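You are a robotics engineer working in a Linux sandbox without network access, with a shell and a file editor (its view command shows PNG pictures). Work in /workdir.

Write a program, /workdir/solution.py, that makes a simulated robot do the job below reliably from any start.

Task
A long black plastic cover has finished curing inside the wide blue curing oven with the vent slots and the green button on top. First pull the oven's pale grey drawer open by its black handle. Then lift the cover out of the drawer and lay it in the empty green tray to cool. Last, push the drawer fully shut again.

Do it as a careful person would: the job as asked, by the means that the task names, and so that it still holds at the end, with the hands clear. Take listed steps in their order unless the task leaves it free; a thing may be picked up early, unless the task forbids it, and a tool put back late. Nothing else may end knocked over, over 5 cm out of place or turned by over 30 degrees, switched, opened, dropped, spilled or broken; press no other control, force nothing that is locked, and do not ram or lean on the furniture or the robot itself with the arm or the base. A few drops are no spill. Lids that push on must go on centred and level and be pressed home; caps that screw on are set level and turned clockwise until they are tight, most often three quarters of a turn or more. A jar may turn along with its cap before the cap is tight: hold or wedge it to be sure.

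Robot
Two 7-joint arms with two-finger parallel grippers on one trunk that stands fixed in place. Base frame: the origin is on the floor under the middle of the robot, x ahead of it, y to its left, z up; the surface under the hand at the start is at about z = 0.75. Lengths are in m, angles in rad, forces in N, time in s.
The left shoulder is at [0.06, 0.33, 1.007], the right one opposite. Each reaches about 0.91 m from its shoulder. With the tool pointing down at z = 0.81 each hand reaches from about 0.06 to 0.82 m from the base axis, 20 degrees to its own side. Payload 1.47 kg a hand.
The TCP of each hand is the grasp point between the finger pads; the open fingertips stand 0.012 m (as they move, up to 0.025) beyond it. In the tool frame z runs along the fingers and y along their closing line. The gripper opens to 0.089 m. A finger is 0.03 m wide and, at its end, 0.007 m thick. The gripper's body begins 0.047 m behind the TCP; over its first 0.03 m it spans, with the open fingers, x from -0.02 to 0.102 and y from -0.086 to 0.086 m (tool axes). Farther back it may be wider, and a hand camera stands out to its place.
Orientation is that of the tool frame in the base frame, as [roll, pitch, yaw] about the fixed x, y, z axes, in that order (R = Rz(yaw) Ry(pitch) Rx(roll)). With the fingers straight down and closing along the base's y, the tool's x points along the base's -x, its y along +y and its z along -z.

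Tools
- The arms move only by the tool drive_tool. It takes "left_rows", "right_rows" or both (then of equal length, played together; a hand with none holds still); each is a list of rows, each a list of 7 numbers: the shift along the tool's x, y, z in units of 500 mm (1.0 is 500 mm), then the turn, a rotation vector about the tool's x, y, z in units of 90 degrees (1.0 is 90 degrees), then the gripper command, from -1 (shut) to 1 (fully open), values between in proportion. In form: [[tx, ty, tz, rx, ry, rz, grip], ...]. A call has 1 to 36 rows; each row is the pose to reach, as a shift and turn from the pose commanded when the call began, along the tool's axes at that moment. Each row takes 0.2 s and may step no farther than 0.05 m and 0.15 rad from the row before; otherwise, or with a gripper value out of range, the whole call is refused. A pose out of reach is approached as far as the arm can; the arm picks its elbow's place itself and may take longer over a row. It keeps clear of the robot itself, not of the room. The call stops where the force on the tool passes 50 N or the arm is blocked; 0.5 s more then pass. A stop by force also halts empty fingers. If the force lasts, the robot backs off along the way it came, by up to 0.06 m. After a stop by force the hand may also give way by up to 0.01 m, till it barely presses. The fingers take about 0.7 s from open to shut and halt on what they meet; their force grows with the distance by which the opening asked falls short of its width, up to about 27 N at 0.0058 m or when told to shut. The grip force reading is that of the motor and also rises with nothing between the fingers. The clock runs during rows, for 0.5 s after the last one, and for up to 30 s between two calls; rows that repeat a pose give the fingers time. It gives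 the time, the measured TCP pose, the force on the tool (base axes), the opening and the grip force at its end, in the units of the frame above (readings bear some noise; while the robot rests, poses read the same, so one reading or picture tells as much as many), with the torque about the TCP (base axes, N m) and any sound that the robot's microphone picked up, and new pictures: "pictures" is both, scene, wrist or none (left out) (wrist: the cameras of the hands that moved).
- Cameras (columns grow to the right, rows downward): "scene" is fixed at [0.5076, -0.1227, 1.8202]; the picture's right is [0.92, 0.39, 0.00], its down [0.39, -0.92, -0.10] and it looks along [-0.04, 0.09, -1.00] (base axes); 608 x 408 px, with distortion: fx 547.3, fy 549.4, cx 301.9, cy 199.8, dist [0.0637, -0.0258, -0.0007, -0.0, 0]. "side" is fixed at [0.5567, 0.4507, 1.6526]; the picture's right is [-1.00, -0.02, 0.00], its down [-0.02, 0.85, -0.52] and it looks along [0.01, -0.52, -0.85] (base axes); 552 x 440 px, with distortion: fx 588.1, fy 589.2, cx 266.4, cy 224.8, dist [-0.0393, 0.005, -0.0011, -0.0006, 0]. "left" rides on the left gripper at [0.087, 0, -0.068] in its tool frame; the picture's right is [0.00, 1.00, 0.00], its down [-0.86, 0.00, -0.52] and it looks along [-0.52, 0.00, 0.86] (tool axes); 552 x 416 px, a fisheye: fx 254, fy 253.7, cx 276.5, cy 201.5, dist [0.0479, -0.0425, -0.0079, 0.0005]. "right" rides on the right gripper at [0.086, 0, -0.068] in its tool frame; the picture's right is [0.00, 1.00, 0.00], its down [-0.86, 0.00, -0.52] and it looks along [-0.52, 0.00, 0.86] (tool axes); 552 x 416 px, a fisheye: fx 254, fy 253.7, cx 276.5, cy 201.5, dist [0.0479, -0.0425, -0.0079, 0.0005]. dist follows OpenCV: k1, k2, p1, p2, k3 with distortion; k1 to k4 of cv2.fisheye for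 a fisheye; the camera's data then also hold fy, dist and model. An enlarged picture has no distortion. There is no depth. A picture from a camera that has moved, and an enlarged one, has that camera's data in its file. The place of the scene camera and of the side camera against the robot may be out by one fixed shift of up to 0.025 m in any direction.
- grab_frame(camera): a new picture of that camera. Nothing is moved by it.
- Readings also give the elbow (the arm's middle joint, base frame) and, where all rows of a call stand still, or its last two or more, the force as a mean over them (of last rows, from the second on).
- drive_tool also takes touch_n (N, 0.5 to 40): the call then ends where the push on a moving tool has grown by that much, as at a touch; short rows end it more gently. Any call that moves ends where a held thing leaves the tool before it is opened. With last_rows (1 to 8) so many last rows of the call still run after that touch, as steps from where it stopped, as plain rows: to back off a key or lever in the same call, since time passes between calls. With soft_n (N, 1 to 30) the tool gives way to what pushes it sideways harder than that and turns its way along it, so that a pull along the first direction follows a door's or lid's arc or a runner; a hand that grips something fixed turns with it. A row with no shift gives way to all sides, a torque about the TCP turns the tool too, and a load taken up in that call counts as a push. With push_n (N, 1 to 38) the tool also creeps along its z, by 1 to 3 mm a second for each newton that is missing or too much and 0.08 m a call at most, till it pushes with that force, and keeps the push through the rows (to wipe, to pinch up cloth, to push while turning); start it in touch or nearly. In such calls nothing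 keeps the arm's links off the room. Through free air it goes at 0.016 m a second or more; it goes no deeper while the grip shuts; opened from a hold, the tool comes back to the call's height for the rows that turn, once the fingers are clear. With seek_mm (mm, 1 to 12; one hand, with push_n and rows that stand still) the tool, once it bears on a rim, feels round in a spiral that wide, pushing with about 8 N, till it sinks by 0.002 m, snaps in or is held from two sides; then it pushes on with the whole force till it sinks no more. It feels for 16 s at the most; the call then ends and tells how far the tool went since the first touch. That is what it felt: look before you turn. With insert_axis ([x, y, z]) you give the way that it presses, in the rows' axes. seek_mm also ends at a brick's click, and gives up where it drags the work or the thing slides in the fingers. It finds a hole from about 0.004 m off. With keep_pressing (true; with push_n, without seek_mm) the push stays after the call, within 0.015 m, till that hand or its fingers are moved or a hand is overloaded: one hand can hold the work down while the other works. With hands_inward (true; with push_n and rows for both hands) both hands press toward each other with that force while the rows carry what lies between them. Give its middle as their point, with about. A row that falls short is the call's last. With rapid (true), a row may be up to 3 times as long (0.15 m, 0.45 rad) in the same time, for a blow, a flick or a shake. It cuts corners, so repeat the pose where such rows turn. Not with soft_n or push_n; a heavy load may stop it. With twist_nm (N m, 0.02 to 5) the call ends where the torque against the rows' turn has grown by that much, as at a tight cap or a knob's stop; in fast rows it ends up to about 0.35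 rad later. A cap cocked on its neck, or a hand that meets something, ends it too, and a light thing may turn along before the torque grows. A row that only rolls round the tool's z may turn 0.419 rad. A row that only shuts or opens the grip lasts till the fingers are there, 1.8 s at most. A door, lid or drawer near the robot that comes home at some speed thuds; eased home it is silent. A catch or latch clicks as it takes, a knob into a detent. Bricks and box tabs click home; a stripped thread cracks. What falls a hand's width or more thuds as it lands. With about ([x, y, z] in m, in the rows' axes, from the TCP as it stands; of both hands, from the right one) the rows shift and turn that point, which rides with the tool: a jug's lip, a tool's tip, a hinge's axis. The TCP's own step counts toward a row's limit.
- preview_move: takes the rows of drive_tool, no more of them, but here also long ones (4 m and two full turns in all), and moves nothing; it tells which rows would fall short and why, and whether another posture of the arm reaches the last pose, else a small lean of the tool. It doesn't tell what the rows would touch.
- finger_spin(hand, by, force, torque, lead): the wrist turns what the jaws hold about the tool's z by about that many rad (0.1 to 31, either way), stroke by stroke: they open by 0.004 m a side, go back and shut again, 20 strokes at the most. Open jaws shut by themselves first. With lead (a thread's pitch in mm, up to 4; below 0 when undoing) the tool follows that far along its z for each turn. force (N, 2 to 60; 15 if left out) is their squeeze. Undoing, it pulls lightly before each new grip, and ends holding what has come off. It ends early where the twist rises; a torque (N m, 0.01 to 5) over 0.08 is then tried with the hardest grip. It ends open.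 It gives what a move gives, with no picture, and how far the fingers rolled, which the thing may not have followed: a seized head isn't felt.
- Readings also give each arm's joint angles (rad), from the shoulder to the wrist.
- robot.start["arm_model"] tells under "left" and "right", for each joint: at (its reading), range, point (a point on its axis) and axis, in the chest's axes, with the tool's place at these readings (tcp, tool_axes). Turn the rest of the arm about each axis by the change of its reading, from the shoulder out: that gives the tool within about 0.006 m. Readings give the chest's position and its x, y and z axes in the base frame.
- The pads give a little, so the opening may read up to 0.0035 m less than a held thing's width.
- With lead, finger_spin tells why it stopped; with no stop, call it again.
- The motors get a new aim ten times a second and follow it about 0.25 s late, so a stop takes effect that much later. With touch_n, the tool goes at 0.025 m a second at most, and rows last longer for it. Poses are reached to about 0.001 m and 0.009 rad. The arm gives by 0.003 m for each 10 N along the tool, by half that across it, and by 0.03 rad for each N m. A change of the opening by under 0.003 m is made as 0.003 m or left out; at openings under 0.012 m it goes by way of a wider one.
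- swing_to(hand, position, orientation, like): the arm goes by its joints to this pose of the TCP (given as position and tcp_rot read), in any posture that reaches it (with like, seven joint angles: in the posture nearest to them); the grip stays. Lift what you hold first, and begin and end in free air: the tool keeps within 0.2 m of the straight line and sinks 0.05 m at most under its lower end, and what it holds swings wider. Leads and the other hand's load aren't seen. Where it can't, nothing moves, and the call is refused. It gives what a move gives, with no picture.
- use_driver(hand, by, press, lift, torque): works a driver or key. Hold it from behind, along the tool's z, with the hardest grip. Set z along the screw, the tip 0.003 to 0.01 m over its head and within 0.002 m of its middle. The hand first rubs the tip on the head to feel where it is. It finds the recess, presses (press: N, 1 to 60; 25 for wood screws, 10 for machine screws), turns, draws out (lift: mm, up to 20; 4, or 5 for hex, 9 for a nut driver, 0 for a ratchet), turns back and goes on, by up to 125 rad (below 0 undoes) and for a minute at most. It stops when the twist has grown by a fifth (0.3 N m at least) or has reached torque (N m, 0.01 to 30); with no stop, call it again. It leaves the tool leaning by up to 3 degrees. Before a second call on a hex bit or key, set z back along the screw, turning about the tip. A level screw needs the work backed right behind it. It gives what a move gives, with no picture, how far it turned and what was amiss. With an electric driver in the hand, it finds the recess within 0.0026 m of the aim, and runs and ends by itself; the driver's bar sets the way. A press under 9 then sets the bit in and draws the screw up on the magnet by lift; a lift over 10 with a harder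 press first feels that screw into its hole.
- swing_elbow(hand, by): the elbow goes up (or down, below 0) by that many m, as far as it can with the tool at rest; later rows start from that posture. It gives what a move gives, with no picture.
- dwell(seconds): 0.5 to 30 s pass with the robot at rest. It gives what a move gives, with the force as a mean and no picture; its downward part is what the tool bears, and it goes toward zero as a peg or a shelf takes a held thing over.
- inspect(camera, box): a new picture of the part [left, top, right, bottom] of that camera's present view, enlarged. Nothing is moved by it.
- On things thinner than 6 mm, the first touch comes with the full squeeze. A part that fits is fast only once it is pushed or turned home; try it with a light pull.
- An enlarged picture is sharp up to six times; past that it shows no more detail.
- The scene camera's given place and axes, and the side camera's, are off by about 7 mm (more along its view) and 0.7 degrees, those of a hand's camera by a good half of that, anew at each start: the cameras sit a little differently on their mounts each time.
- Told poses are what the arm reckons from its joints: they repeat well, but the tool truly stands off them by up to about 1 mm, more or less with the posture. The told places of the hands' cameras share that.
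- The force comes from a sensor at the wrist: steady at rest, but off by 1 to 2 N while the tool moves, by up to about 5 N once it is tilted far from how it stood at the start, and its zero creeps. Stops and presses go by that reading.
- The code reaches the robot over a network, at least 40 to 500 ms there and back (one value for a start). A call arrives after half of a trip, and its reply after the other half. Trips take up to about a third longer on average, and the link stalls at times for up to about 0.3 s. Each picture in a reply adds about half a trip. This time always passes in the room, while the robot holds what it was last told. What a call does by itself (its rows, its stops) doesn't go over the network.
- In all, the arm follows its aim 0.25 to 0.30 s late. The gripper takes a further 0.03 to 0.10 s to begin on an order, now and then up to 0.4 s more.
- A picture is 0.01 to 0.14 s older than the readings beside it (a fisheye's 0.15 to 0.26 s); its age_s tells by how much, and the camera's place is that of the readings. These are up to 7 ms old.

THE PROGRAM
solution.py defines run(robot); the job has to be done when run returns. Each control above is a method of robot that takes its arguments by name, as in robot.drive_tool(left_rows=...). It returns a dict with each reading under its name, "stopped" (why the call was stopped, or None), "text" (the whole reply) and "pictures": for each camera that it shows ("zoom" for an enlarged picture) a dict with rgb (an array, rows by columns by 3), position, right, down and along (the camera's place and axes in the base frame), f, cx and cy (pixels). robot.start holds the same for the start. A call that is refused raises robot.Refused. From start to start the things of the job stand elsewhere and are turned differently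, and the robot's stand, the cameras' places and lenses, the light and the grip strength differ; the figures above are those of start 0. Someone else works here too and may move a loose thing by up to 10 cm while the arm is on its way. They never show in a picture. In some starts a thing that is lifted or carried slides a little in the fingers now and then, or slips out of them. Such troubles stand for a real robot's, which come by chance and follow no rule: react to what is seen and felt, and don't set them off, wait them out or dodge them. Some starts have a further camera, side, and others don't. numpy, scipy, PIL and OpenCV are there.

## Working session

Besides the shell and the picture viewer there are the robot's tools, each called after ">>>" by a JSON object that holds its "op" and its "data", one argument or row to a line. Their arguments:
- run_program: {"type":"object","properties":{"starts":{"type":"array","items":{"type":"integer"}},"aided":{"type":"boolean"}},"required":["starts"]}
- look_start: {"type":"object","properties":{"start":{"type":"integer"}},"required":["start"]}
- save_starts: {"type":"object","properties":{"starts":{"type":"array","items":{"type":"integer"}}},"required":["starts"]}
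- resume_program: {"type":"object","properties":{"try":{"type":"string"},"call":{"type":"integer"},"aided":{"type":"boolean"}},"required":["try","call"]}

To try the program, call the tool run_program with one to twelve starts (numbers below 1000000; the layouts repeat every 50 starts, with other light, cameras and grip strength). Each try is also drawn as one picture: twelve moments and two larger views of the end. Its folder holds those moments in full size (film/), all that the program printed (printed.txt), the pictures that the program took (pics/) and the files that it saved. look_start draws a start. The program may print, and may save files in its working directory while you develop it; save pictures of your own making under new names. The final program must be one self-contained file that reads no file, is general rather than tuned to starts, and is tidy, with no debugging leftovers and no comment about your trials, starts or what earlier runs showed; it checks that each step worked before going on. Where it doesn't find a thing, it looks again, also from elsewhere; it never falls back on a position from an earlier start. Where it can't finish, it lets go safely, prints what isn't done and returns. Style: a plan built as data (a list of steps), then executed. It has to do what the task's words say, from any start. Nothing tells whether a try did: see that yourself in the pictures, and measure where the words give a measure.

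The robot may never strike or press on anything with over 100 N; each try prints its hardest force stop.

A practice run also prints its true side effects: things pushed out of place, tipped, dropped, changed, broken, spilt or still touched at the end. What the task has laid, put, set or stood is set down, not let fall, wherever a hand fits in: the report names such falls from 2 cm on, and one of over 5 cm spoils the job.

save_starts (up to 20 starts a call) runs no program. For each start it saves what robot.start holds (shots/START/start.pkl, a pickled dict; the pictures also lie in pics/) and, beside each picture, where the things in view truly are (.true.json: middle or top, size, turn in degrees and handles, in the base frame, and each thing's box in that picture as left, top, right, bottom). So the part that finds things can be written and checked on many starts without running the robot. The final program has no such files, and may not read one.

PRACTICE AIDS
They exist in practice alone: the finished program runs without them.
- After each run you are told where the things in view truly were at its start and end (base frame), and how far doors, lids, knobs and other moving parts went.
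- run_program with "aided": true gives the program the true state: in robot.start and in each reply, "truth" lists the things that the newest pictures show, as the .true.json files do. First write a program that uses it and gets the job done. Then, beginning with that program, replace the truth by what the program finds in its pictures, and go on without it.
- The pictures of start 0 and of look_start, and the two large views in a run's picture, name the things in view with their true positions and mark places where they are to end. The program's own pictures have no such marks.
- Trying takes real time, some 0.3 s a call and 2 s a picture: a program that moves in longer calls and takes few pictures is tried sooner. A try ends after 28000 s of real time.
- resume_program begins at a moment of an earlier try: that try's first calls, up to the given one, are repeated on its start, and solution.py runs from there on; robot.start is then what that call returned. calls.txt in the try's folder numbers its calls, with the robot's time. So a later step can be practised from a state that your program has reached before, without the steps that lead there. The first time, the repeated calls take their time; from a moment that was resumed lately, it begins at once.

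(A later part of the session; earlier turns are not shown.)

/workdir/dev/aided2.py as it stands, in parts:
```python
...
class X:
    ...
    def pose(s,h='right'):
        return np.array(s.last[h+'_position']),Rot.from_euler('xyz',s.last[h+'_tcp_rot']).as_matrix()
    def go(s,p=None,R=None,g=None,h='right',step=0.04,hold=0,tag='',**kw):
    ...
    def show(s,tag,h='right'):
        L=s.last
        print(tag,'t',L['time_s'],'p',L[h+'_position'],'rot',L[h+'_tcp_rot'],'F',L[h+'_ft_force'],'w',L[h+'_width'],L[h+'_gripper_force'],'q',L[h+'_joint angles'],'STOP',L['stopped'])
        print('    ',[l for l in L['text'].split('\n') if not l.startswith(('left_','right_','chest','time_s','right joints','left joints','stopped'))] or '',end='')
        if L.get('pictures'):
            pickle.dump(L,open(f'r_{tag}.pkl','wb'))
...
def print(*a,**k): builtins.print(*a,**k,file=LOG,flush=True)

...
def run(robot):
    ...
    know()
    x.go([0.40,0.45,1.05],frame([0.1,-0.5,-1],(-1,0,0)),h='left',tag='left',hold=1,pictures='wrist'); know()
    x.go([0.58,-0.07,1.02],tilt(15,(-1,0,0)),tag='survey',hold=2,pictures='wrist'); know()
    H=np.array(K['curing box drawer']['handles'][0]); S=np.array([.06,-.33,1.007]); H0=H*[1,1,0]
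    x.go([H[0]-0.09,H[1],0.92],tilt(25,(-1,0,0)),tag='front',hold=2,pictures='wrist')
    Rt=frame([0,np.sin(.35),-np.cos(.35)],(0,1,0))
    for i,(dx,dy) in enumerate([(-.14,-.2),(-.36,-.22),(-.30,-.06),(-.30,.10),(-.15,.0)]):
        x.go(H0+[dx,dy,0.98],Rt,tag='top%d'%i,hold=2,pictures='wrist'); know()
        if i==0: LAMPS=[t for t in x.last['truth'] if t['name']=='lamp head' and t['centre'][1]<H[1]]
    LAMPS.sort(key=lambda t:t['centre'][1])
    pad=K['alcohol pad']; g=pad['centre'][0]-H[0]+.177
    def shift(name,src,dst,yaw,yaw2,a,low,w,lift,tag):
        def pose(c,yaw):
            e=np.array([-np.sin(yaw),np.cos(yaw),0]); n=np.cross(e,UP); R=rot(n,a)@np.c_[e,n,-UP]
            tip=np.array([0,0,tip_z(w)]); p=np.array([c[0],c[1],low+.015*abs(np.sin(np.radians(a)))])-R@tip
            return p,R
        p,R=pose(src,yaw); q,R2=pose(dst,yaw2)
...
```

```bash
mkdir -p /workdir/src; cd /workdir; cat > src/a_base.py <<'EOF'
"""Open the curing oven's drawer, lay the cover in the green tray, shut the drawer."""
import itertools
from dataclasses import dataclass, field, replace

import cv2
import numpy as np
from scipy.ndimage import map_coordinates
from scipy.spatial.transform import Rotation

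X, Y, Z = np.eye(3)
BENCH = 0.75
FULL_OPENING = 0.0887


class Trouble(Exception):
    """A step did not work and cannot be retried any further."""


# ---------------------------------------------------------------- geometry

def unit(v):
    return v / (np.linalg.norm(v, axis=-1, keepdims=True) + 1e-12)


def turn(axis, degrees):
    return Rotation.from_rotvec(np.radians(degrees) * np.asarray(axis, float)).as_matrix()


def aim(fingers, across):
    """Tool axes with z along `fingers` and x as near to `across` as can be."""
    z = unit(np.asarray(fingers, float))
    x = unit(across - z * (across @ z))
    return np.c_[x, np.cross(z, x), z]


def placed(points, pose):
    """Points of a thing's own frame in the base frame; pose is (x, y, yaw), or many of them."""
    pose = np.asarray(pose, float)[..., None, :]
    c, s = np.cos(pose[..., 2]), np.sin(pose[..., 2])
    x = c * points[:, 0] - s * points[:, 1] + pose[..., 0]
    y = s * points[:, 0] + c * points[:, 1] + pose[..., 1]
    return np.stack([x, y, np.broadcast_to(points[:, 2], x.shape)], -1)


def box_edges(low, high, step=0.006):
    """Points along the twelve edges of a box."""
    ticks = [np.linspace(a, b, max(2, int(np.ceil((b - a) / step)) + 1)) for a, b in zip(low, high)]
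    points = np.stack(np.meshgrid(*ticks, indexing="ij"), -1).reshape(-1, 3)
    return points[(np.isclose(points, low) | np.isclose(points, high)).sum(1) >= 2]


def tip_reach(opening):
    """How far the fingertips stand beyond the TCP at this opening."""
    return np.sqrt(0.055 ** 2 - (opening / 2 - 0.0089) ** 2) - 0.030


def gripper_boxes(opening):
    """Boxes round the two fingers, and round the rest of the gripper, in tool axes."""
    tip, half, link = tip_reach(opening), opening / 2, 0.053 + 0.39 * opening
    fingers = [((-0.015, half, tip - 0.013), (0.015, half + 0.007, tip)),
               ((-0.016, half, tip - 0.045), (0.016, half + 0.0135, tip - 0.013))]
    body = [((-0.017, half, tip - 0.058), (0.017, half + 0.02, tip - 0.04)),
            ((-0.017, half, tip - 0.07), (0.017, (link + half + 0.02) / 2, tip - 0.055)),
            ((-0.008, half, tip - 0.09), (0.008, link, tip - 0.068)),
            ((-0.028, 0, -0.1), (0.028, 0.054, -0.044)),
            ((-0.039, 0, -0.2), (0.039, 0.054, -0.1)),
            ((-0.06, 0, -0.135), (0, 0.018, -0.083)),
            ((0.065, 0, -0.105), (0.11, 0.016, -0.048))]
    return [[box_edges(*box) * (1, side, 1) for box in part for side in (1, -1)] for part in (fingers, body)]
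EOF
cat > src/b_see.py <<'EOF'


# ---------------------------------------------------------------- what the things look like

@dataclass
class Edge:
    """Points of an edge, the way it runs, the way `cue` rises across it, and whence it is seen."""
    cue: str
    points: np.ndarray
    along: np.ndarray
    rising: np.ndarray
    facing: np.ndarray


def straight(cue, start, end, count, rising, facing=Z):
    points = np.linspace(start, end, count)
    return Edge(cue, points, *(np.tile(v, (count, 1)) for v in (unit(points[-1] - points[0]), rising, facing)))


def outline(cue, sign, length, width, corner, top, foot=None):
    """The sides of a rounded rectangle that is long in y; `sign` is 1 where the cue is higher outside.

    With `foot` it is the silhouette: the top of the far sides and the foot of the near ones.
    """
    edges = []
    for out, run, depth, span in ((X, Y, width, length), (Y, X, length, width)):
        reach = span / 2 - corner
        for n in (out, -out):
            for z, facing in ([(top, Z)] if foot is None else [(top, -n), (foot, n)]):
                middle = n * depth / 2 + z * Z
                edges.append(straight(cue, middle - reach * run, middle + reach * run,
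                                      int(reach / 0.008) + 3, sign * n, facing))
    return edges


def disc(cue, radius, z):
    """The four quarters of a circle inside which the cue is higher."""
    edges = []
    for angles in np.linspace(0, 2 * np.pi, 16, endpoint=False).reshape(4, 4):
        out = np.c_[np.cos(angles), np.sin(angles), 0 * angles]
        edges.append(Edge(cue, radius * out + z * Z, np.cross(Z, out), -out, np.tile(Z, (4, 1))))
    return edges


@dataclass
class Kind:
    """A kind of thing: its edges in its own frame (z from its foot) and its size."""
    name: str
    edges: list
    width: float = 0.0
    length: float = 0.0
    height: float = 0.0
    score: float = 0.5


@dataclass(eq=False)
class Thing:
    kind: Kind
    pose: np.ndarray
    foot: float = BENCH

    def point(self, x=0.0, y=0.0, z=0.0):
        return placed(np.array([[x, y, z + self.foot]]), self.pose)[0]

    @property
    def axes(self):
        return turn(Z, np.degrees(self.pose[2]))


# The oven's frame lies on the bench under the middle of the shut handle, x into the oven.
HANDLE_Z, HANDLE_BAR, TRAVEL = 0.052, 0.0116, 0.17
PLATE_FRONT, PLATE_BACK, PLATE_HALF, PLATE_FOOT, PLATE_TOP = 0.035, 0.045, 0.178, 0.008, 0.086
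OVEN_FRONT, OVEN_BACK, OVEN_HALF, OVEN_TOP = 0.047, 0.27, 0.184, 0.125
PAN_BACK, PAN_HALF, PAN_FLOOR, PAN_LIP = 0.227, 0.167, 0.019, 0.030

HOUSING_EDGES = (
    [straight("tone", (OVEN_FRONT, -0.08, z), (OVEN_FRONT, 0.08, z), 10, s * Z, -X) for z, s in ((0.095, 1), (0.114, -1))]
    + [straight("tone", (OVEN_FRONT, s * 0.094, 0.1), (OVEN_FRONT, s * 0.094, 0.109), 4, -s * Y, -X) for s in (-1, 1)]
    + [straight("blue", (0.07, s * OVEN_HALF, OVEN_TOP), (0.2, s * OVEN_HALF, OVEN_TOP), 8, -s * Y, -s * Y) for s in (-1, 1)])
PLATE_EDGES = (
    [straight("tone", (PLATE_FRONT, -0.16, PLATE_FOOT), (PLATE_FRONT, 0.16, PLATE_FOOT), 16, Z, -X),
     straight("tone", (PLATE_BACK, -0.16, PLATE_TOP), (PLATE_BACK, 0.16, PLATE_TOP), 16, -X)]
    + [straight("tone", (PLATE_FRONT, s * PLATE_HALF, 0.018), (PLATE_FRONT, s * PLATE_HALF, 0.076), 7, -s * Y, -X) for s in (-1, 1)])

OVEN = Kind("oven", HOUSING_EDGES + PLATE_EDGES)
DRAWER = Kind("drawer", PLATE_EDGES)
COVER = Kind("cover", outline("tone", 1, 0.2, 0.07, 0.02, 0.022, 0), 0.07, 0.2, 0.022)
TRAY = Kind("tray", outline("green", -1, 0.31, 0.15, 0.015, 0.03, 0), 0.15, 0.31, 0.03)
PAD = Kind("pad", outline("tone", -1, 0.12, 0.06, 0.008, 0.014), 0.06, 0.12, 0.014)
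LAMP = Kind("lamp head", disc("tone", 0.02, 0.053) + outline("tone", 1, 0.056, 0.056, 0.01, 0.04, 0), 0.056, 0.056, 0.056)
SPONGE = Kind("sponge", outline("green", -1, 0.084, 0.054, 0.01, 0.03, 0.024), 0.054, 0.084, 0.03)
BRUSH = Kind("brush", outline("warm", -1, 0.095, 0.036, 0.012, 0.03, 0.018), 0.036, 0.095, 0.034)


# ---------------------------------------------------------------- seeing

class View:
    """One picture of a hand's camera. `mount` is that camera's shared error of place and axes."""

    def __init__(self, reply, side, mount):
        picture = reply["pictures"][side]
        self.mount = mount
        self.told = (np.array(picture["position"], float), np.c_[picture["right"], picture["down"], picture["along"]])
        self.focal = np.array([picture["f"], picture["fy"]])
        self.centre = np.array([picture["cx"], picture["cy"]])
        self.lens = np.array(picture["dist"][:4])
        rgb = cv2.GaussianBlur(picture["rgb"].astype(np.float32), (0, 0), 0.8)
        grey = rgb.mean(2)
        plain = rgb[(np.ptp(rgb, axis=2) < 0.25 * grey) & (grey > 20) & (grey < 230)]
        red, green, blue = np.moveaxis(np.log(rgb * (plain.mean() / plain.mean(0)) + 12), 2, 0)
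        self.cues = {"tone": np.log(grey + 12), "green": 2 * (green - np.maximum(red, blue)),
                     "blue": 1.5 * (blue - red), "warm": 1.5 * (red - blue)}
        self.tool = np.array(reply[side + "_position"]), Rotation.from_euler("xyz", reply[side + "_tcp_rot"]).as_matrix()
        self.free = np.ones(grey.shape, np.uint8)
        fingers, body = gripper_boxes(max(reply[side + "_width"], 0))
        for box in fingers + body[:8]:
            self.hide(box @ self.tool[1].T + self.tool[0])

    def hide(self, points):
        """Disregard the part of the picture that a solid with these corners fills."""
        pixels, ahead = self.project(points)
        if ahead.sum() > 2:
            hull = cv2.convexHull(pixels[ahead].astype(np.int32))
            cv2.fillConvexPoly(self.free, hull, 0)
            cv2.polylines(self.free, [hull], True, 0, 24)

    @property
    def eye(self):
        return self.told[0] + self.told[1] @ self.mount[:3]

    def project(self, points):
        """Pixels of points of the base frame, and whether they lie within the lens's field."""
        local = (points - self.eye) @ (self.told[1] @ Rotation.from_rotvec(self.mount[3:]).as_matrix())
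        radius = np.hypot(local[..., 0], local[..., 1]) + 1e-9
        angle = np.arctan2(radius, local[..., 2])
        bent = np.minimum(angle, 1.3)
        bent = bent * np.polyval([*self.lens[::-1], 1], bent * bent)
        return local[..., :2] * (bent / radius)[..., None] * self.focal + self.centre, angle < 1.3

    def shows(self, pixels):
        column, row = np.moveaxis(np.rint(pixels).astype(int), -1, 0)
        rows, columns = self.free.shape
        inside = (column > 2) & (column < columns - 3) & (row > 2) & (row < rows - 3)
        inside &= np.hypot(column - self.centre[0], row - self.centre[1]) < 1.04 * self.focal[0]
        return inside & (self.free[row.clip(0, rows - 1), column.clip(0, columns - 1)] > 0)

    def sample(self, cue, pixels):
        return map_coordinates(self.cues[cue], [pixels[..., 1], pixels[..., 0]], order=1, mode="nearest")

    def faces(self, points, facing):
        return ((self.eye - points) * facing).sum(-1) > 0


def match(views, kind, poses, foot, spread):
    """How well the kind's edges show at each pose, from -1 to 1; an edge no view shows counts as 0."""
    turns = poses * (0, 0, 1)
    total, weight = np.zeros(len(poses)), np.zeros(len(poses))
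    for edge in kind.edges:
        points = placed(edge.points + foot * Z, poses)
        rising, facing = placed(edge.rising, turns), placed(edge.facing, turns)
        rise, seen, due = 0.0, 0.0, 0.0
        for view in views:
            high, low = (view.project(points + s * spread * rising)[0] for s in (1, -1))
            faces = view.faces(points, facing)
            good = faces & view.shows(high) & view.shows(low)
            rise += (np.tanh((view.sample(edge.cue, high) - view.sample(edge.cue, low)) / 0.35) * good).sum(1)
            seen += good.sum(1)
            due += faces.mean(1) / len(views)
        total += due * rise / np.maximum(seen, 0.6 * len(edge.points))
        weight += due
    return total / weight


def search(views, kind, middle, reach, yaws, foot=BENCH, step=0.008, count=1):
    """Up to `count` things of this kind within `reach` (x, y) of `middle` (x, y, yaw), best first."""
    ticks = [np.arange(-r, r + step / 2, step) for r in reach]
    shifts = np.array([(x, y, 0) for x in ticks[0] for y in ticks[1]])
    centres = placed(shifts, middle) * (1, 1, 0)
    poses = np.vstack([centres + (0, 0, middle[2] + yaw) for yaw in np.radians(yaws)])
    scores = np.concatenate([match(views, kind, part, foot, 0.8 * step) for part in np.array_split(poses, len(poses) // 4000 + 1)])
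    nudges = np.array(list(itertools.product(np.linspace(-1, 1, 7), repeat=3))) * (step, step, 0.1)
    found = []
    for _ in range(count + 3):
        near = poses[scores.argmax()] + nudges
        fine = match(views, kind, near, foot, 0.004)
        found.append((fine.max(), near[fine.argmax()]))
        scores[np.hypot(*(poses - poses[scores.argmax()])[:, :2].T) < 0.02] = -1
    things = []
    for score, pose in sorted(found, key=lambda entry: -entry[0]):
        if score > kind.score and all(np.hypot(*(pose - thing.pose)[:2]) > 0.8 * kind.width for thing in things):
            things.append(Thing(kind, pose, foot))
            things[-1].score = score
    return things[:count]


def edge_pixels(view, thing, span):
    """Where the thing's edges really lie in a view: model points, pixels, normals and pixels per metre."""
    parts = []
    steps = np.linspace(-1, 1, 41)
    for edge in thing.kind.edges:
        own = edge.points + thing.foot * Z
        points = placed(own, thing.pose)
        along, rising, facing = (v @ thing.axes.T for v in (edge.along, edge.rising, edge.facing))
        pixels = view.project(points)[0]
        normal = unit(view.project(points + 1e-3 * along)[0] - pixels)[:, ::-1] * (1, -1)
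        normal *= np.sign(((view.project(points + 1e-3 * rising)[0] - pixels) * normal).sum(1))[:, None]
        scale = view.focal[0] / np.linalg.norm(points - view.eye, axis=1)
        line = pixels[:, None] + (np.maximum(2, span * scale)[:, None] * steps)[..., None] * normal[:, None]
        high, low = (view.sample(edge.cue, line + s * normal[:, None]) for s in (0.7, -0.7))
        slope = np.exp(high / 2) - np.exp(low / 2) if edge.cue == "tone" else high - low
        peak = (slope * np.exp(-0.5 * steps ** 2)).argmax(1)
        at = np.arange(len(peak)), peak
        good = (peak > 0) & (peak < len(steps) - 1) & ((high - low)[at] > 0.06)
        good &= view.shows(line[at]) & view.faces(points, facing)
        parts.append([own[good], line[at][good], normal[good], scale[good]])
    return [np.concatenate(column) for column in zip(*parts)]


def refine(views, things, mounts=(), spans=(0.005, 0.004, 0.003, 0.002, 0.002)):
    """Fit the things' poses, and the given cameras' mounts, to the edges in the views."""
    blocks = [thing.pose for thing in things] + list(mounts)
    stiffness = np.concatenate([(20, 20, 2)] * len(things) + [(150, 150, 150, 100, 100, 100)] * len(mounts))
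    prior = np.concatenate([thing.pose for thing in things] + [np.zeros(6)] * len(mounts))
    for span in spans:
        seen = [(view, thing, *edge_pixels(view, thing, span)) for view in views for thing in things]

        def misses():
            return np.concatenate([((view.project(placed(own, thing.pose))[0] - pixels) * normal).sum(1) / scale * 1e3
                                   for view, thing, own, pixels, normal, scale in seen])

        miss, slopes = misses(), []
        for block in blocks:
            for i in range(len(block)):
                block[i] += 1e-5
                slopes.append((misses() - miss) / 1e-5)
                block[i] -= 1e-5
        slopes, change = np.array(slopes).T, np.zeros(len(prior))
        offset = np.concatenate(blocks) - prior
        for softness in (400 * span, 300 * span, 300 * span):
            weighted = slopes.T / (1 + ((miss + slopes @ change) / softness) ** 2)
            change = -np.linalg.solve(weighted @ slopes + np.diag(stiffness ** 2), weighted @ miss + stiffness ** 2 * offset)
        for block, part in zip(blocks, np.split(change, np.cumsum([len(b) for b in blocks])[:-1])):
            block += part
EOF
cat > dev/ev.py <<'EOF'
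import sys,pickle,glob,time,os
exec(open('src/a_base.py').read()+open('src/b_see.py').read())
np.set_printoptions(precision=1,suppress=True,linewidth=200)
def load(d,t): return pickle.load(open(f'{d}/r_{t}.pkl','rb'))
NAMES={'oven':'curing box drawer','cover':'black yoke cover','tray':'green pass tray','pad':'alcohol pad','lamp head':'lamp head','sponge':'sponge','brush':'board brush'}
def err(th,Ls):
    c=[t for L in Ls for t in L.get('truth',[]) if t['name']==NAMES[th.kind.name] and 'centre' in t]
    if not c: return np.full(3,np.nan)
    if th.kind is OVEN: return np.r_[(th.pose[:2]-(np.array(c[0]['handles'][0][:2])+[c[0]['now'],0]))*1e3,np.degrees(th.pose[2])]
    t=min(c,key=lambda t:np.hypot(*(th.pose[:2]-t['centre'][:2]))); per=90 if th.kind is LAMP else 180
    return np.r_[(th.pose[:2]-t['centre'][:2])*1e3,(np.degrees(th.pose[2])-(t.get('yaw',90)-90)+per/2)%per-per/2]
def draw(views,things,path='dev/a.png',rgbs=None,cols=3):
    ims=[]
    for v,rgb in zip(views,rgbs):
        im=(255*(rgb/255.)**.7).astype(np.uint8); im[v.free==0]//=2
        for th in things:
            for e in th.kind.edges:
                P=placed(e.points+th.foot*Z,th.pose); ok=v.faces(P,e.facing@th.axes.T)
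                for u in v.project(P)[0][ok]: cv2.circle(im,(int(u[0]*16),int(u[1]*16)),16,(255,0,0),-1,cv2.LINE_AA,4)
        ims.append(im)
    while len(ims)%cols: ims.append(0*ims[0])
    cv2.imwrite(path,np.vstack([np.hstack(ims[i:i+cols]) for i in range(0,len(ims),cols)])[...,::-1])
EOF
cat > dev/t3.py <<'EOF'
exec(open('dev/ev.py').read())
for d in sorted(glob.glob('runs/008*')):
    tags=['survey','front']+['top%d'%i for i in range(5)]; Ls=[load(d,t) for t in tags]; m=np.zeros(6)
    V=[View(L,'right',m) for L in Ls]; t0=time.time()
    o=search(V[:1],OVEN,(.78,-.05,0),(.2,.3),range(-15,16,5),step=.01)[0]; print(d,'oven',round(o.score,2),err(o,Ls),round(time.time()-t0,1))
    refine(V,[o],[m],spans=(.01,.008,.006,.004,.003,.002)); print(err(o,Ls),m*1e3,round(time.time()-t0,1))
    things=[o]
    for k,n in((PAD,1),(LAMP,2),(SPONGE,1),(BRUSH,1),(TRAY,1)):
        k.score=0
        f=search(V[2:],k,(*o.point(-.42 if k is TRAY else -.16,.12 if k is TRAY else 0)[:2],0),(.14,.22),range(-30,31,15),count=n+1,step=.01)
        print(k.name,[(round(t.score,2),err(t,Ls)) for t in f],round(time.time()-t0,1)); things+=f[:n]
    refine(V,things,[m]); print(m*1e3,[(t.kind.name,err(t,Ls)) for t in things],round(time.time()-t0,1))
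draw(V[1:],things,rgbs=[L['pictures']['right']['rgb'] for L in Ls[1:]])
EOF
python3 dev/t3.py; nproc
```

```text
runs/008_start15 oven 0.66 [ 3.7  6.7 -1.9] 0.4
[ 1.7  0.9 -0.1] [ 0.9 -0.3  8.3  2.1 -6.1  0.5] 0.5
pad [(np.float64(0.93), array([-1.3, -0.5,  0. ])), (np.float64(0.42), array([-4.6, 72.8,  9.3]))] 0.8
lamp head [(np.float64(0.59), array([ 1.4, -0.5, -2.3])), (np.float64(0.54), array([1.4, 1.2, 4.3])), (np.float64(0.44), array([-21.9, 196.2,  -9.9]))] 1.3
sponge [(np.float64(0.86), array([3.1, 1.2, 0. ]))] 1.7
brush [(np.float64(0.81), array([ 1.4, -0.5,  0. ])), (np.float64(0.42), array([  1.4, -33.8,   0. ]))] 2.1
tray [(np.float64(0.71), array([ -1.7,  -0. , -90. ])), (np.float64(0.33), array([   1.6, -166.7,  -88.1]))] 3.1
[ 0.  -0.1  8.1  3.2 -6.2  1.6] [('oven', array([ 1.2,  0.6, -0.2])), ('pad', array([-0.2, -0.1, -0.2])), ('lamp head', array([-0.3,  0.9, -1.9])), ('lamp head', array([-0.1,  1.6, -0.8])), ('sponge', array([ 3.3, -0.2, -0. ])), ('brush', array([ 1.3, -1. ,  2.3])), ('tray', array([ -2.,  -2., -90.]))] 3.8
runs/008_start21 oven 0.59 [-6.3  3.3  0. ] 0.4
[ 0.7  0.4 -0. ] [-0.1  1.9 -2.6 -8.2 -3.5  2.7] 0.5
pad [(np.float64(0.97), array([-0.7,  0.5,  0. ])), (np.float64(0.39), array([-104. , -306.1,   35.7]))] 0.7
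lamp head [(np.float64(0.54), array([-1.3, -1.1,  0.7])), (np.float64(0.51), array([-1.3,  0.5, -2.3])), (np.float64(0.27), array([-28. , 200.5, -24.9]))] 1.2
sponge [(np.float64(0.87), array([ 0.3, -1.1,  0. ]))] 1.6
brush [(np.float64(0.82), array([2. , 0.5, 0. ])), (np.float64(0.44), array([  2. , -29.5,   1.9]))] 2.0
tray [(np.float64(0.7), array([ -1.3,  -2.6, -90. ]))] 3.0
[-0.9  2.4 -2.5 -7.1 -1.6  3. ] [('oven', array([ 0.8,  0.3, -0.1])), ('pad', array([-1.2, -0.8,  0.1])), ('lamp head', array([ 0.5,  0.3, -0.6])), ('lamp head', array([-0. ,  0.3, -0.7])), ('sponge', array([-0.3, -1.2, -0.2])), ('brush', array([ 1.5, -1.9,  0.2])), ('tray', array([-3.1, -1.7, 89.9]))] 3.7
runs/008_start23 oven 0.61 [-6.3  0.   0.7] 0.4
[ 0.7 -0.9 -0.2] [ -0.9  -0.8 -12.4  -2.7  -0.4   8.1] 0.5
pad [(np.float64(0.91), array([ 3.7, -0.4,  0. ])), (np.float64(0.38), array([-69.6,  43. ,   1.9]))] 0.7
lamp head [(np.float64(0.45), array([-0.3, -0.4,  1.3])), (np.float64(0.42), array([  3.1,  -2. , -14.3])), (np.float64(0.36), array([-26.9, 199.6, -11.8]))] 1.3
sponge [(np.float64(0.87), array([1.4, 1.3, 0. ]))] 1.7
brush [(np.float64(0.62), array([ 3.1, -0.4,  0. ])), (np.float64(0.4), array([  3.1, -30.4,   1.9]))] 2.1
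tray [(np.float64(0.66), array([  0.2,  -2.8, -90. ]))] 3.0
[ -1.7  -1.8 -11.9  -5.1   2.    9.5] [('oven', array([ 0.7, -1. , -0.2])), ('pad', array([-0.5, -2. , -0. ])), ('lamp head', array([ 0. , -0.4, -0.7])), ('lamp head', array([ 1. , -0.4, -0.5])), ('sponge', array([-0.7, -1.9, -0.7])), ('brush', array([0.8, 2.1, 1.2])), ('tray', array([ 0.1, -1.6, 89.7]))] 3.7
2
```

View /workdir/dev/a.png

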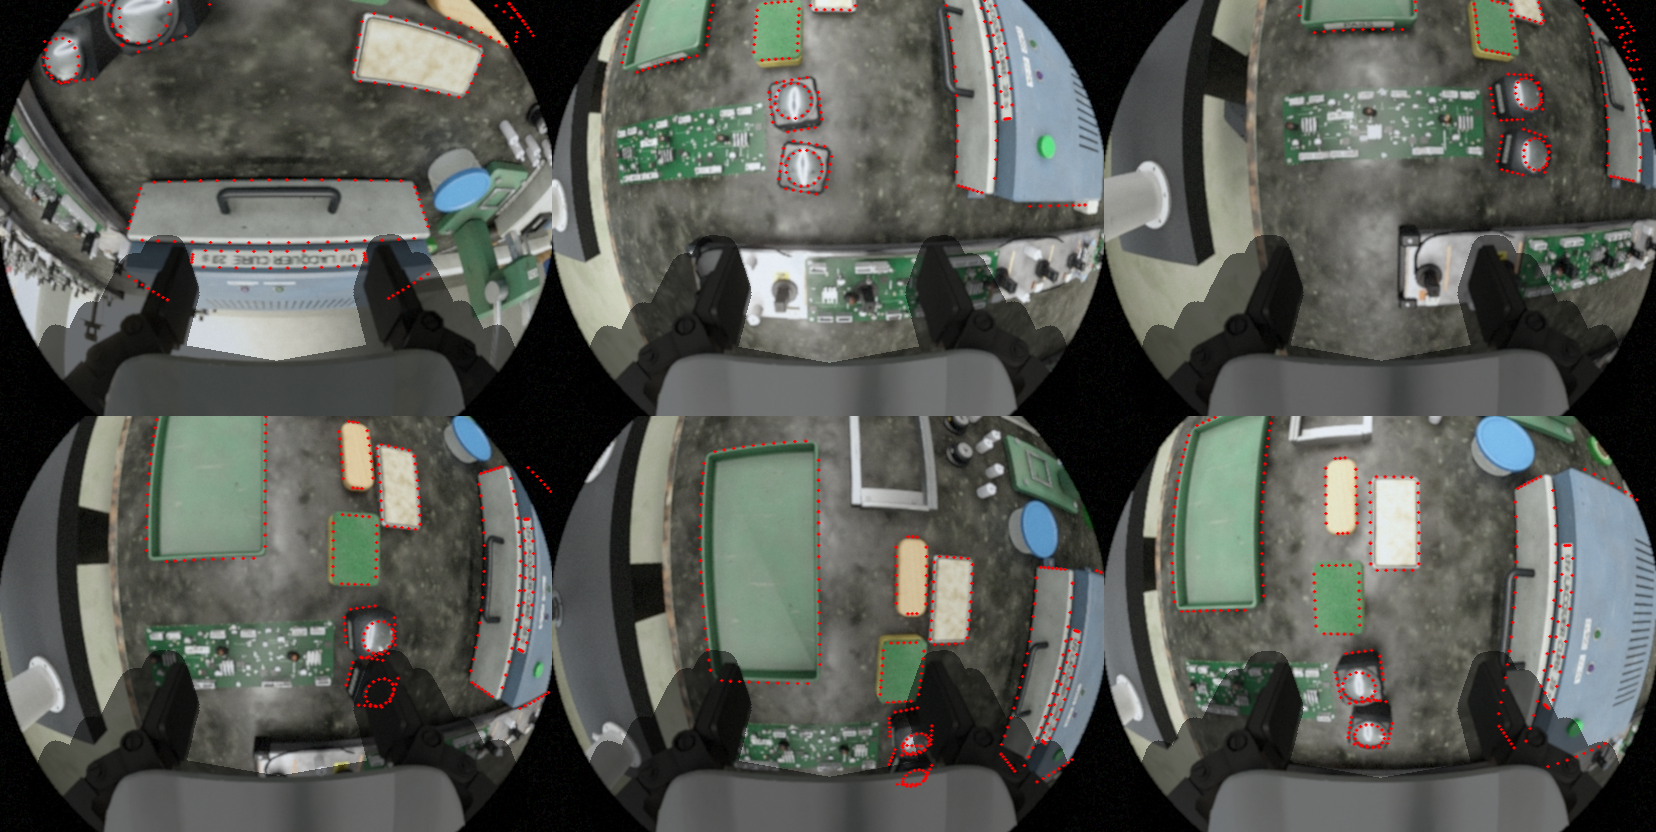

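```bash
cd /workdir; cat > dev/t4.py <<'EOF'
exec(open('dev/ev.py').read())
def bare(views,oven,cell=0.002):
    xs,ys=np.arange(-.6,.06,cell),np.arange(-.45,.4,cell)
    P=placed(np.array([(x,y,BENCH) for x in xs for y in ys]),oven.pose).reshape(len(xs),len(ys),3)
    blur=lambda a,s:cv2.GaussianBlur(a.astype(np.float32),(0,0),s/cell)
    M=[]
    for v in views:
        u,a=v.project(P); ok=v.shows(u)&a&(np.linalg.norm(P-v.eye,axis=2)<.5)
        t=v.sample('tone',u); band=blur(t,.002)-blur(t,.008)
        plain=(np.abs(blur(v.sample('green',u),.003))<.22)&(np.abs(blur(v.sample('warm',u),.003))<.3)&(blur(band**2,.003)<.13**2)
        M.append((band,ok&plain))
    best=np.zeros(P.shape[:2]);cnt=np.zeros(P.shape[:2])
    for (a,ga),(b,gb) in itertools.combinations(M,2):
        g=ga&gb; s=.009
        ncc=blur(a*b*g,s)/np.sqrt(blur(a*a*g,s)*blur(b*b*g,s)+1e-9)
        ok=g&(blur(g,s)>.4)
        best+=ncc*ok;cnt+=ok
    return best/np.maximum(cnt,1),cnt,P
ims=[]
for d in sorted(glob.glob('runs/008*')):
    tags=['survey','front']+['top%d'%i for i in range(5)]; Ls=[load(d,t) for t in tags]; m=np.zeros(6)
    V=[View(L,'right',m) for L in Ls]
    o=search(V[:1],OVEN,(.78,-.05,0),(.2,.3),range(-15,16,5),step=.01)[0]
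    refine(V,[o],[m],spans=(.01,.008,.006,.004,.003,.002))
    t0=time.time();b,c,P=bare(V,o);print(time.time()-t0)
    u=V[4].project(P)[0].astype(np.float32); rgb=cv2.remap(Ls[4]['pictures']['right']['rgb'],u[...,0],u[...,1],1)
    ims.append(np.vstack([rgb[::-1,::-1],cv2.applyColorMap((b.clip(0,1)*255).astype(np.uint8),cv2.COLORMAP_JET)[::-1,::-1,::-1]]))
cv2.imwrite('dev/a.png',np.hstack(ims)[...,::-1])
EOF
python3 dev/t4.py
```

```text
0.25734972953796387
0.24769067764282227
0.24344491958618164
```

View /workdir/dev/a.png

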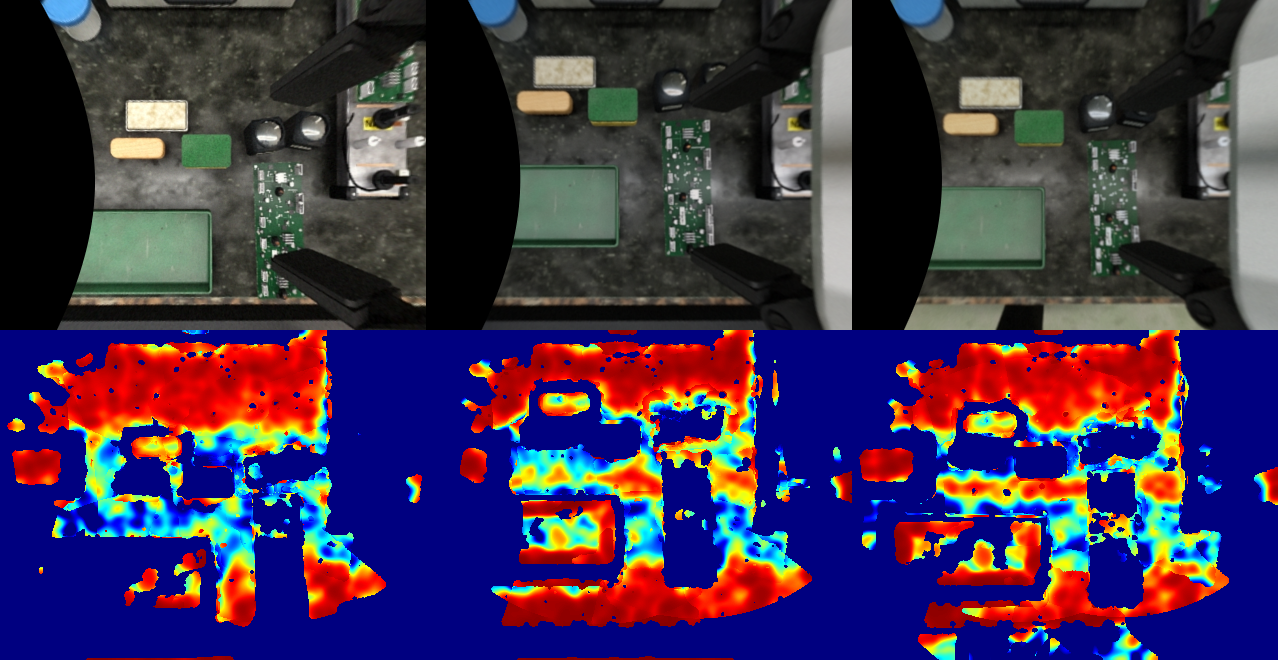

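```bash
cd /workdir; cat > dev/t4.py <<'EOF'
exec(open('dev/ev.py').read())
def bare(views,oven,cell=0.002):
    xs,ys=np.arange(-.6,.06,cell),np.arange(-.45,.4,cell)
    P=placed(np.array([(x,y,BENCH) for x in xs for y in ys]),oven.pose).reshape(len(xs),len(ys),3)
    busy,weight=0,1e-3
    for v in views:
        u,a=v.project(P); off=np.linalg.norm((P-v.eye)[...,:2],axis=2); ok=v.shows(u)&a&(off<.3)
        t,g,w=(cv2.medianBlur(v.sample(c,u),5) for c in('tone','green','warm'))
        K=np.ones((5,5),np.uint8)
        t=cv2.morphologyEx(t,cv2.MORPH_OPEN,np.ones((3,3),np.uint8))
        rough=cv2.morphologyEx(t,cv2.MORPH_GRADIENT,K)
        f=np.max([rough/.42,g/.25,abs(w)/.35,(np.median(t[ok])-t)/.75],0).clip(0,1.6)
        wt=ok*np.exp(-(off/.13)**2)
        busy+=f*wt;weight+=wt
    return (busy+1.6e-3)/weight,P
ims=[]
for d in sorted(glob.glob('runs/008*')):
    tags=['survey','front']+['top%d'%i for i in range(5)]; Ls=[load(d,t) for t in tags]; m=np.zeros(6)
    V=[View(L,'right',m) for L in Ls]
    o=search(V[:1],OVEN,(.78,-.05,0),(.2,.3),range(-15,16,5),step=.01)[0]
    refine(V,[o],[m],spans=(.01,.008,.006,.004,.003,.002))
    t0=time.time();b,P=bare(V[2:],o);print(time.time()-t0)
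    u=V[3].project(P)[0].astype(np.float32); rgb=cv2.remap(Ls[3]['pictures']['right']['rgb'],u[...,0],u[...,1],1)
    ims.append(np.vstack([rgb[::-1,::-1],cv2.applyColorMap((b/1.6*255).astype(np.uint8),cv2.COLORMAP_JET)[::-1,::-1,::-1],np.dstack([(b<1)*255]*3).astype(np.uint8)[::-1,::-1]]))
cv2.imwrite('dev/a.png',np.hstack(ims)[...,::-1])
EOF
python3 dev/t4.py
```

```text
0.14359545707702637
0.15102767944335938
0.14078378677368164
```

View /workdir/dev/a.png

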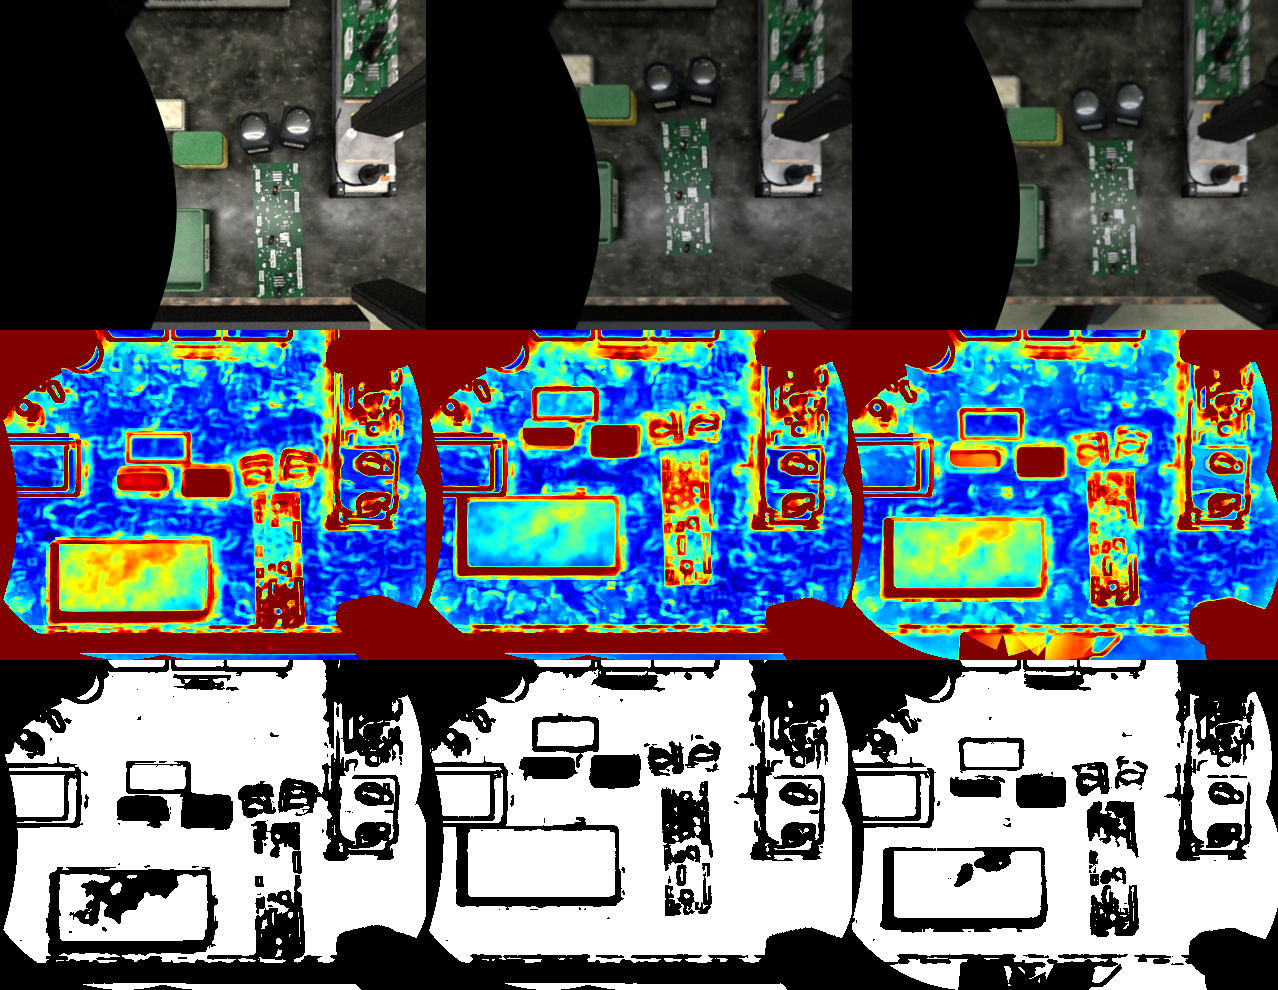

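```bash
cd /workdir; python3 - <<'EOF'
import re
s=open('src/b_see.py').read()
old=s[s.index('def refine('):s.index('    for span in spans:')]
new='''def refine(views, things, blocks, spans=(0.005, 0.004, 0.003, 0.002, 0.002)):
    """Adjust `blocks` (things' poses, cameras' mounts) in place till the things' edges fit the views."""
    stiffness = np.concatenate([(20, 20, 2) if len(b) == 3 else (150, 150, 150, 100, 100, 100) for b in blocks])
    prior = np.concatenate([b if len(b) == 3 else np.zeros(6) for b in blocks])
'''
s=s.replace(old,new)
s=s.replace('''BRUSH = Kind(''','''BOARD = Kind("circuit board", outline("green", -1, 0.268, 0.094, 0.03, 0.003), 0.094, 0.268, 0.025, 0.3)
BRUSH = Kind(''')
s=s.replace('''    @property
    def axes(self):
        return turn(Z, np.degrees(self.pose[2]))
''','''    @property
    def axes(self):
        return turn(Z, np.degrees(self.pose[2]))

    def local(self, points):
        return (points - self.point()) @ self.axes

    def corners(self, margin=0.0):
        half = np.array([self.kind.width / 2 + margin, self.kind.length / 2 + margin, 0])
        return placed(half * [(1, 1, 0), (1, -1, 0), (-1, -1, 0), (-1, 1, 0)] + self.foot * Z, self.pose)

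    def solid(self):
        x, y = self.kind.width / 2, self.kind.length / 2
        return self, (-x, -y), (x, y), self.kind.height
''')
s+='''

class BenchMap:
    """A grid over the bench that tells where it is bare and how high things stand on it."""
    CELL, UNKNOWN = 0.002, 0.12

    def __init__(self, views, things, oven):
        self.origin = oven.point()[:2] - (0.62, 0.5)
        cells = np.moveaxis(np.indices((340, 450)), 0, -1) * self.CELL + self.origin
        points = np.dstack([cells, np.full(cells.shape[:2], BENCH)])
        busy, weight = 1.6e-3, 1e-3
        for view in views:
            pixels = view.project(points)[0]
            off = np.linalg.norm(cells - view.eye[:2], axis=2)
            seen = view.shows(pixels) & (off < 0.3)
            tone, green, warm = (cv2.medianBlur(view.sample(cue, pixels), 5) for cue in ("tone", "green", "warm"))
            tone = cv2.morphologyEx(tone, cv2.MORPH_OPEN, np.ones((3, 3)))
            rough = cv2.morphologyEx(tone, cv2.MORPH_GRADIENT, np.ones((5, 5)))
            unlike = np.max([rough / 0.42, green / 0.25, abs(warm) / 0.35, (np.median(tone[seen]) - tone) / 0.75], 0)
            trust = seen * np.exp(-(off / 0.13) ** 2)
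            busy, weight = busy + unlike.clip(0, 1.6) * trust, weight + trust
        _, labels, stats, _ = cv2.connectedComponentsWithStats((busy > weight).astype(np.uint8))
        bare = ((labels == 0) | (stats[labels, cv2.CC_STAT_AREA] < 20)).astype(np.uint8)
        for thing in things:
            self.paint(bare, thing.corners(0.014), 1)
        bare = cv2.morphologyEx(bare, cv2.MORPH_OPEN, cv2.getStructuringElement(cv2.MORPH_ELLIPSE, (17, 17)))
        _, labels, stats, _ = cv2.connectedComponentsWithStats(bare)
        self.unknown = labels != 1 + stats[1:, cv2.CC_STAT_AREA].argmax()

    def index(self, points):
        return np.rint((points[..., :2] - self.origin) / self.CELL).astype(int).clip(0, (339, 449))

    def paint(self, grid, corners, value):
        cv2.fillConvexPoly(grid, self.index(corners)[:, ::-1].astype(np.int32), value)

    def heights(self, things):
        grid = np.zeros(self.unknown.shape, np.float32)
        for thing in sorted(things, key=lambda t: t.kind.height):
            self.paint(grid, thing.corners(), thing.kind.height)
        return np.maximum(grid, np.float32(self.UNKNOWN) * self.unknown)

    def under(self, grid, thing, margins):
        """For each cell, the grid's highest value under the thing if it stood there, with margins (x, y)."""
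        half = np.array([thing.kind.width / 2 + margins[0], thing.kind.length / 2 + margins[1]])
        size = int(np.hypot(*half) / self.CELL) + 1
        offsets = np.moveaxis(np.indices((2 * size + 1,) * 2) - size, 0, -1) * self.CELL
        kernel = (abs(offsets @ thing.axes[:2, :2]) <= half).all(-1)
        return cv2.dilate(grid, kernel.astype(np.uint8), borderValue=self.UNKNOWN)
'''
open('src/b_see.py','w').write(s)
EOF
cat > src/c_plan.py <<'EOF'


# ---------------------------------------------------------------- planning grips and ways

SHOULDER = np.array([0.06, -0.33, 1.007])
ARM_LENGTH = 0.645
DOWN = np.c_[Y, X, -Z]


def stretch(position, axes):
    """How far the right arm's wrist joint is from its shoulder in this tool pose."""
    wrist = position - 0.247 * axes[:, 2] - SHOULDER
    along = wrist @ axes[:, 2]
    return np.hypot(along, np.linalg.norm(wrist - along * axes[:, 2]) - 0.076)


def within_reach(position, axes):
    """The position, drawn level toward the shoulder as far as the arm needs."""
    while stretch(position, axes) > ARM_LENGTH - 0.008:
        position = position + 0.004 * unit((SHOULDER - position) * (1, 1, 0))
    return position


def clearance(points, solids):
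    """Least distance from the points to solids (frame, low corner, high corner, top); below 0 inside one."""
    least = 1.0
    for frame, low, high, top in solids:
        local = frame.local(points)
        gap = np.c_[np.maximum(low - local[:, :2], local[:, :2] - high), local[:, 2] - top]
        least = min(least, (np.linalg.norm(gap.clip(0), axis=1) + gap.max(1).clip(None, 0)).min())
    return least


@functools.lru_cache(None)
def gripper_points(opening):
    return [np.vstack(part) for part in gripper_boxes(opening)]


def gripper_room(position, axes, opening, solids):
    """Clearance of the gripper; the fingers, which only nudge, are allowed nearer than its body."""
    fingers, body = (part @ axes.T + position for part in gripper_points(round(opening, 3)))
    return min(clearance(fingers, solids) + 0.006, clearance(body, solids))


@dataclass
class Grip:
    """Fingers closing along a thing's x on something `width` wide at `spot`, their tips `depth` over its foot.

    The hand leans about the closing line by `lean` and about the thing's length by `cant` (degrees).
    """
    spot: tuple
    width: float
    opening: float
    depth: float
    lean: float = 0.0
    cant: float = 0.0

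    def at(self, thing):
        """The TCP's position and axes for this grip on the thing."""
        canted = turn(Y, -self.cant)
        axes = canted @ turn(X, self.lean) @ DOWN
        lowest = (-0.015 * np.clip(self.lean / 15, -1, 1), 0, tip_reach(self.width))
        position = np.array([*self.spot, 0.015]) - axes @ lowest
        tips = np.array([(x, y * (w / 2 + 0.007), tip_reach(w))
                         for x in (-0.015, 0.015) for y in (-1, 1) for w in (self.opening, self.width)])
        position += canted[:, 2] * (self.depth - (tips @ axes.T + position)[:, 2].min()) / canted[2, 2]
        return thing.point(*position), thing.axes @ axes

    def level(self):
        """The same hold once the thing has lined up with the pads and lies flat."""
        return replace(self, cant=0.0, opening=self.width)


def pinches():
    """Ways to take the cover by one of its long walls, each with a cost."""
    for side, lean, cant, shift in itertools.product((-1, 1), range(-20, 56, 5), np.arange(-15, 23, 2.5), (-0.02, 0, 0.02)):
        pries = cant * side > 0
        yield ((cant / 10) ** 2 * (2.5 if pries else 1) + (lean / 35) ** 2 + (shift / 0.04) ** 2,
               Grip((side * 0.034, shift), 0.003, 0.022, 0.005, lean, cant))


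def straddles(kind):
    """Ways to take a thing across its width, each with a cost."""
    gaps = (0.003, 0.006, 0.009)
    shifts = (0, -0.015, -0.03) if kind.length > 0.1 else (0,)
    for lean, near, far, shift in itertools.product(range(0, 51, 5), gaps, gaps, shifts):
        yield ((lean / 30) ** 2 + (0.003 / near) ** 2 + (0.003 / far) ** 2 + (shift / 0.02) ** 2,
               Grip(((far - near) / 2, shift), kind.width, kind.width + near + far, max(0.002, kind.height - 0.032), lean))


def best_grip(options, thing, goal, solids):
    """The cheapest grip that is clear of the solids and in reach both at the thing and at its goal."""
    ranked = []
    for cost, grip in options:
        position, axes = grip.at(thing)
        reach = max(stretch(position, axes), stretch(position + 0.04 * Z, axes) - 0.003)
        if reach < ARM_LENGTH - 0.002:
            reach = max(reach, stretch(*grip.level().at(goal)))
            ranked.append((cost + (max(0, reach - 0.625) / 0.015) ** 2, grip, position, axes))
    best, least = None, np.inf
    for cost, grip, position, axes in sorted(ranked, key=lambda entry: entry[0]):
        if cost > least:
            break
        room = gripper_room(position, axes, grip.opening, solids)
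        cost += (max(0, 0.016 - room) / 0.006) ** 2
        if room > 0.005 and cost < least:
            best, least = grip, cost
    return best


def way_out(cover, grip, oven, solids, rise):
    """A hand pose, just over the drawer's floor, from which the held cover can go straight up."""
    position, axes = grip.at(cover)
    level_position, level_axes = grip.level().at(cover)
    shell = box_edges((-0.035, -0.09, 0), (0.035, 0.09, cover.kind.height), 0.02)
    held = (placed(shell + cover.foot * Z, cover.pose) - level_position) @ level_axes
    askew = np.degrees(oven.pose[2] - cover.pose[2])
    options = []
    for shift, straighten, cant in itertools.product(np.arange(-0.09, 0.041, 0.005), (0, 0.5, 1), {grip.cant, 0.0}):
        turned = turn(Z, straighten * askew) @ replace(grip, cant=cant).at(cover)[1]
        low = position + shift * oven.axes[:, 0] + 0.02 * Z
        room = min(clearance(held @ turned.T + low, solids), gripper_room(low, turned, grip.width, solids))
        over = max(stretch(low, turned), stretch(low + rise * Z, turned)) - ARM_LENGTH + 0.005
        options.append((-min(room, 0.025) + 2 * max(over, 0) + 0.03 * abs(shift) + 2e-5 * straighten * abs(askew), low, turned))
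    return min(options, key=lambda option: option[0])[1:]


def free_travel(oven, thing):
    """How far the drawer can come out before its front or its handle meets the thing."""
    corners = oven.local(thing.corners())
    rim = np.concatenate([np.linspace(a, b, 30) for a, b in zip(corners, np.roll(corners, 1, 0))])
    fronts = [(PLATE_HALF, PLATE_FRONT)] + [(0.066, -HANDLE_BAR / 2)] * (thing.kind.height > 0.04)
    return min(front - rim[abs(rim[:, 1]) < half + 0.005, 0].max(initial=-1) for half, front in fronts) - 0.004


def routes(start, ends):
    """Straight and right-angled routes from one point to each of many: routes by ends by 3 points."""
    start = np.broadcast_to(start, ends.shape)
    bends = [(start + ends) / 2, np.c_[ends[:, 0], start[:, 1]], np.c_[start[:, 0], ends[:, 1]]]
    return np.array([np.stack([start, bend, ends], 1) for bend in bends])


def best_route(bench, thing, others, ends, extra=0.0):
    """The end, bend and lift that take the thing lowest and shortest over whatever lies between."""
    tops = bench.under(bench.heights(others), thing, (0.008, 0.006))
    paths = routes(thing.pose[:2], ends)
    steps = np.linspace(0, 1, 40)[:, None, None, None, None]
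    cells = bench.index(paths[:, :, :2] * (1 - steps) + paths[:, :, 1:] * steps)
    lifts = tops[cells[..., 0], cells[..., 1]].max((0, 3)) + 0.015
    costs = np.linalg.norm(np.diff(paths, axis=2), axis=3).sum(2) + 5 * lifts + extra
    best = np.unravel_index(costs.argmin(), costs.shape)
    return paths[best][2], paths[best][1], lifts[best]


def parking_places(bench, thing, others, oven):
    """Bare places for the thing and the fingers, clear of the drawer, and a cost for the cramped ones."""
    taken = bench.heights(others)
    for depth, half in ((TRAVEL - PLATE_FRONT, PLATE_HALF), (TRAVEL + 0.09, 0.08)):
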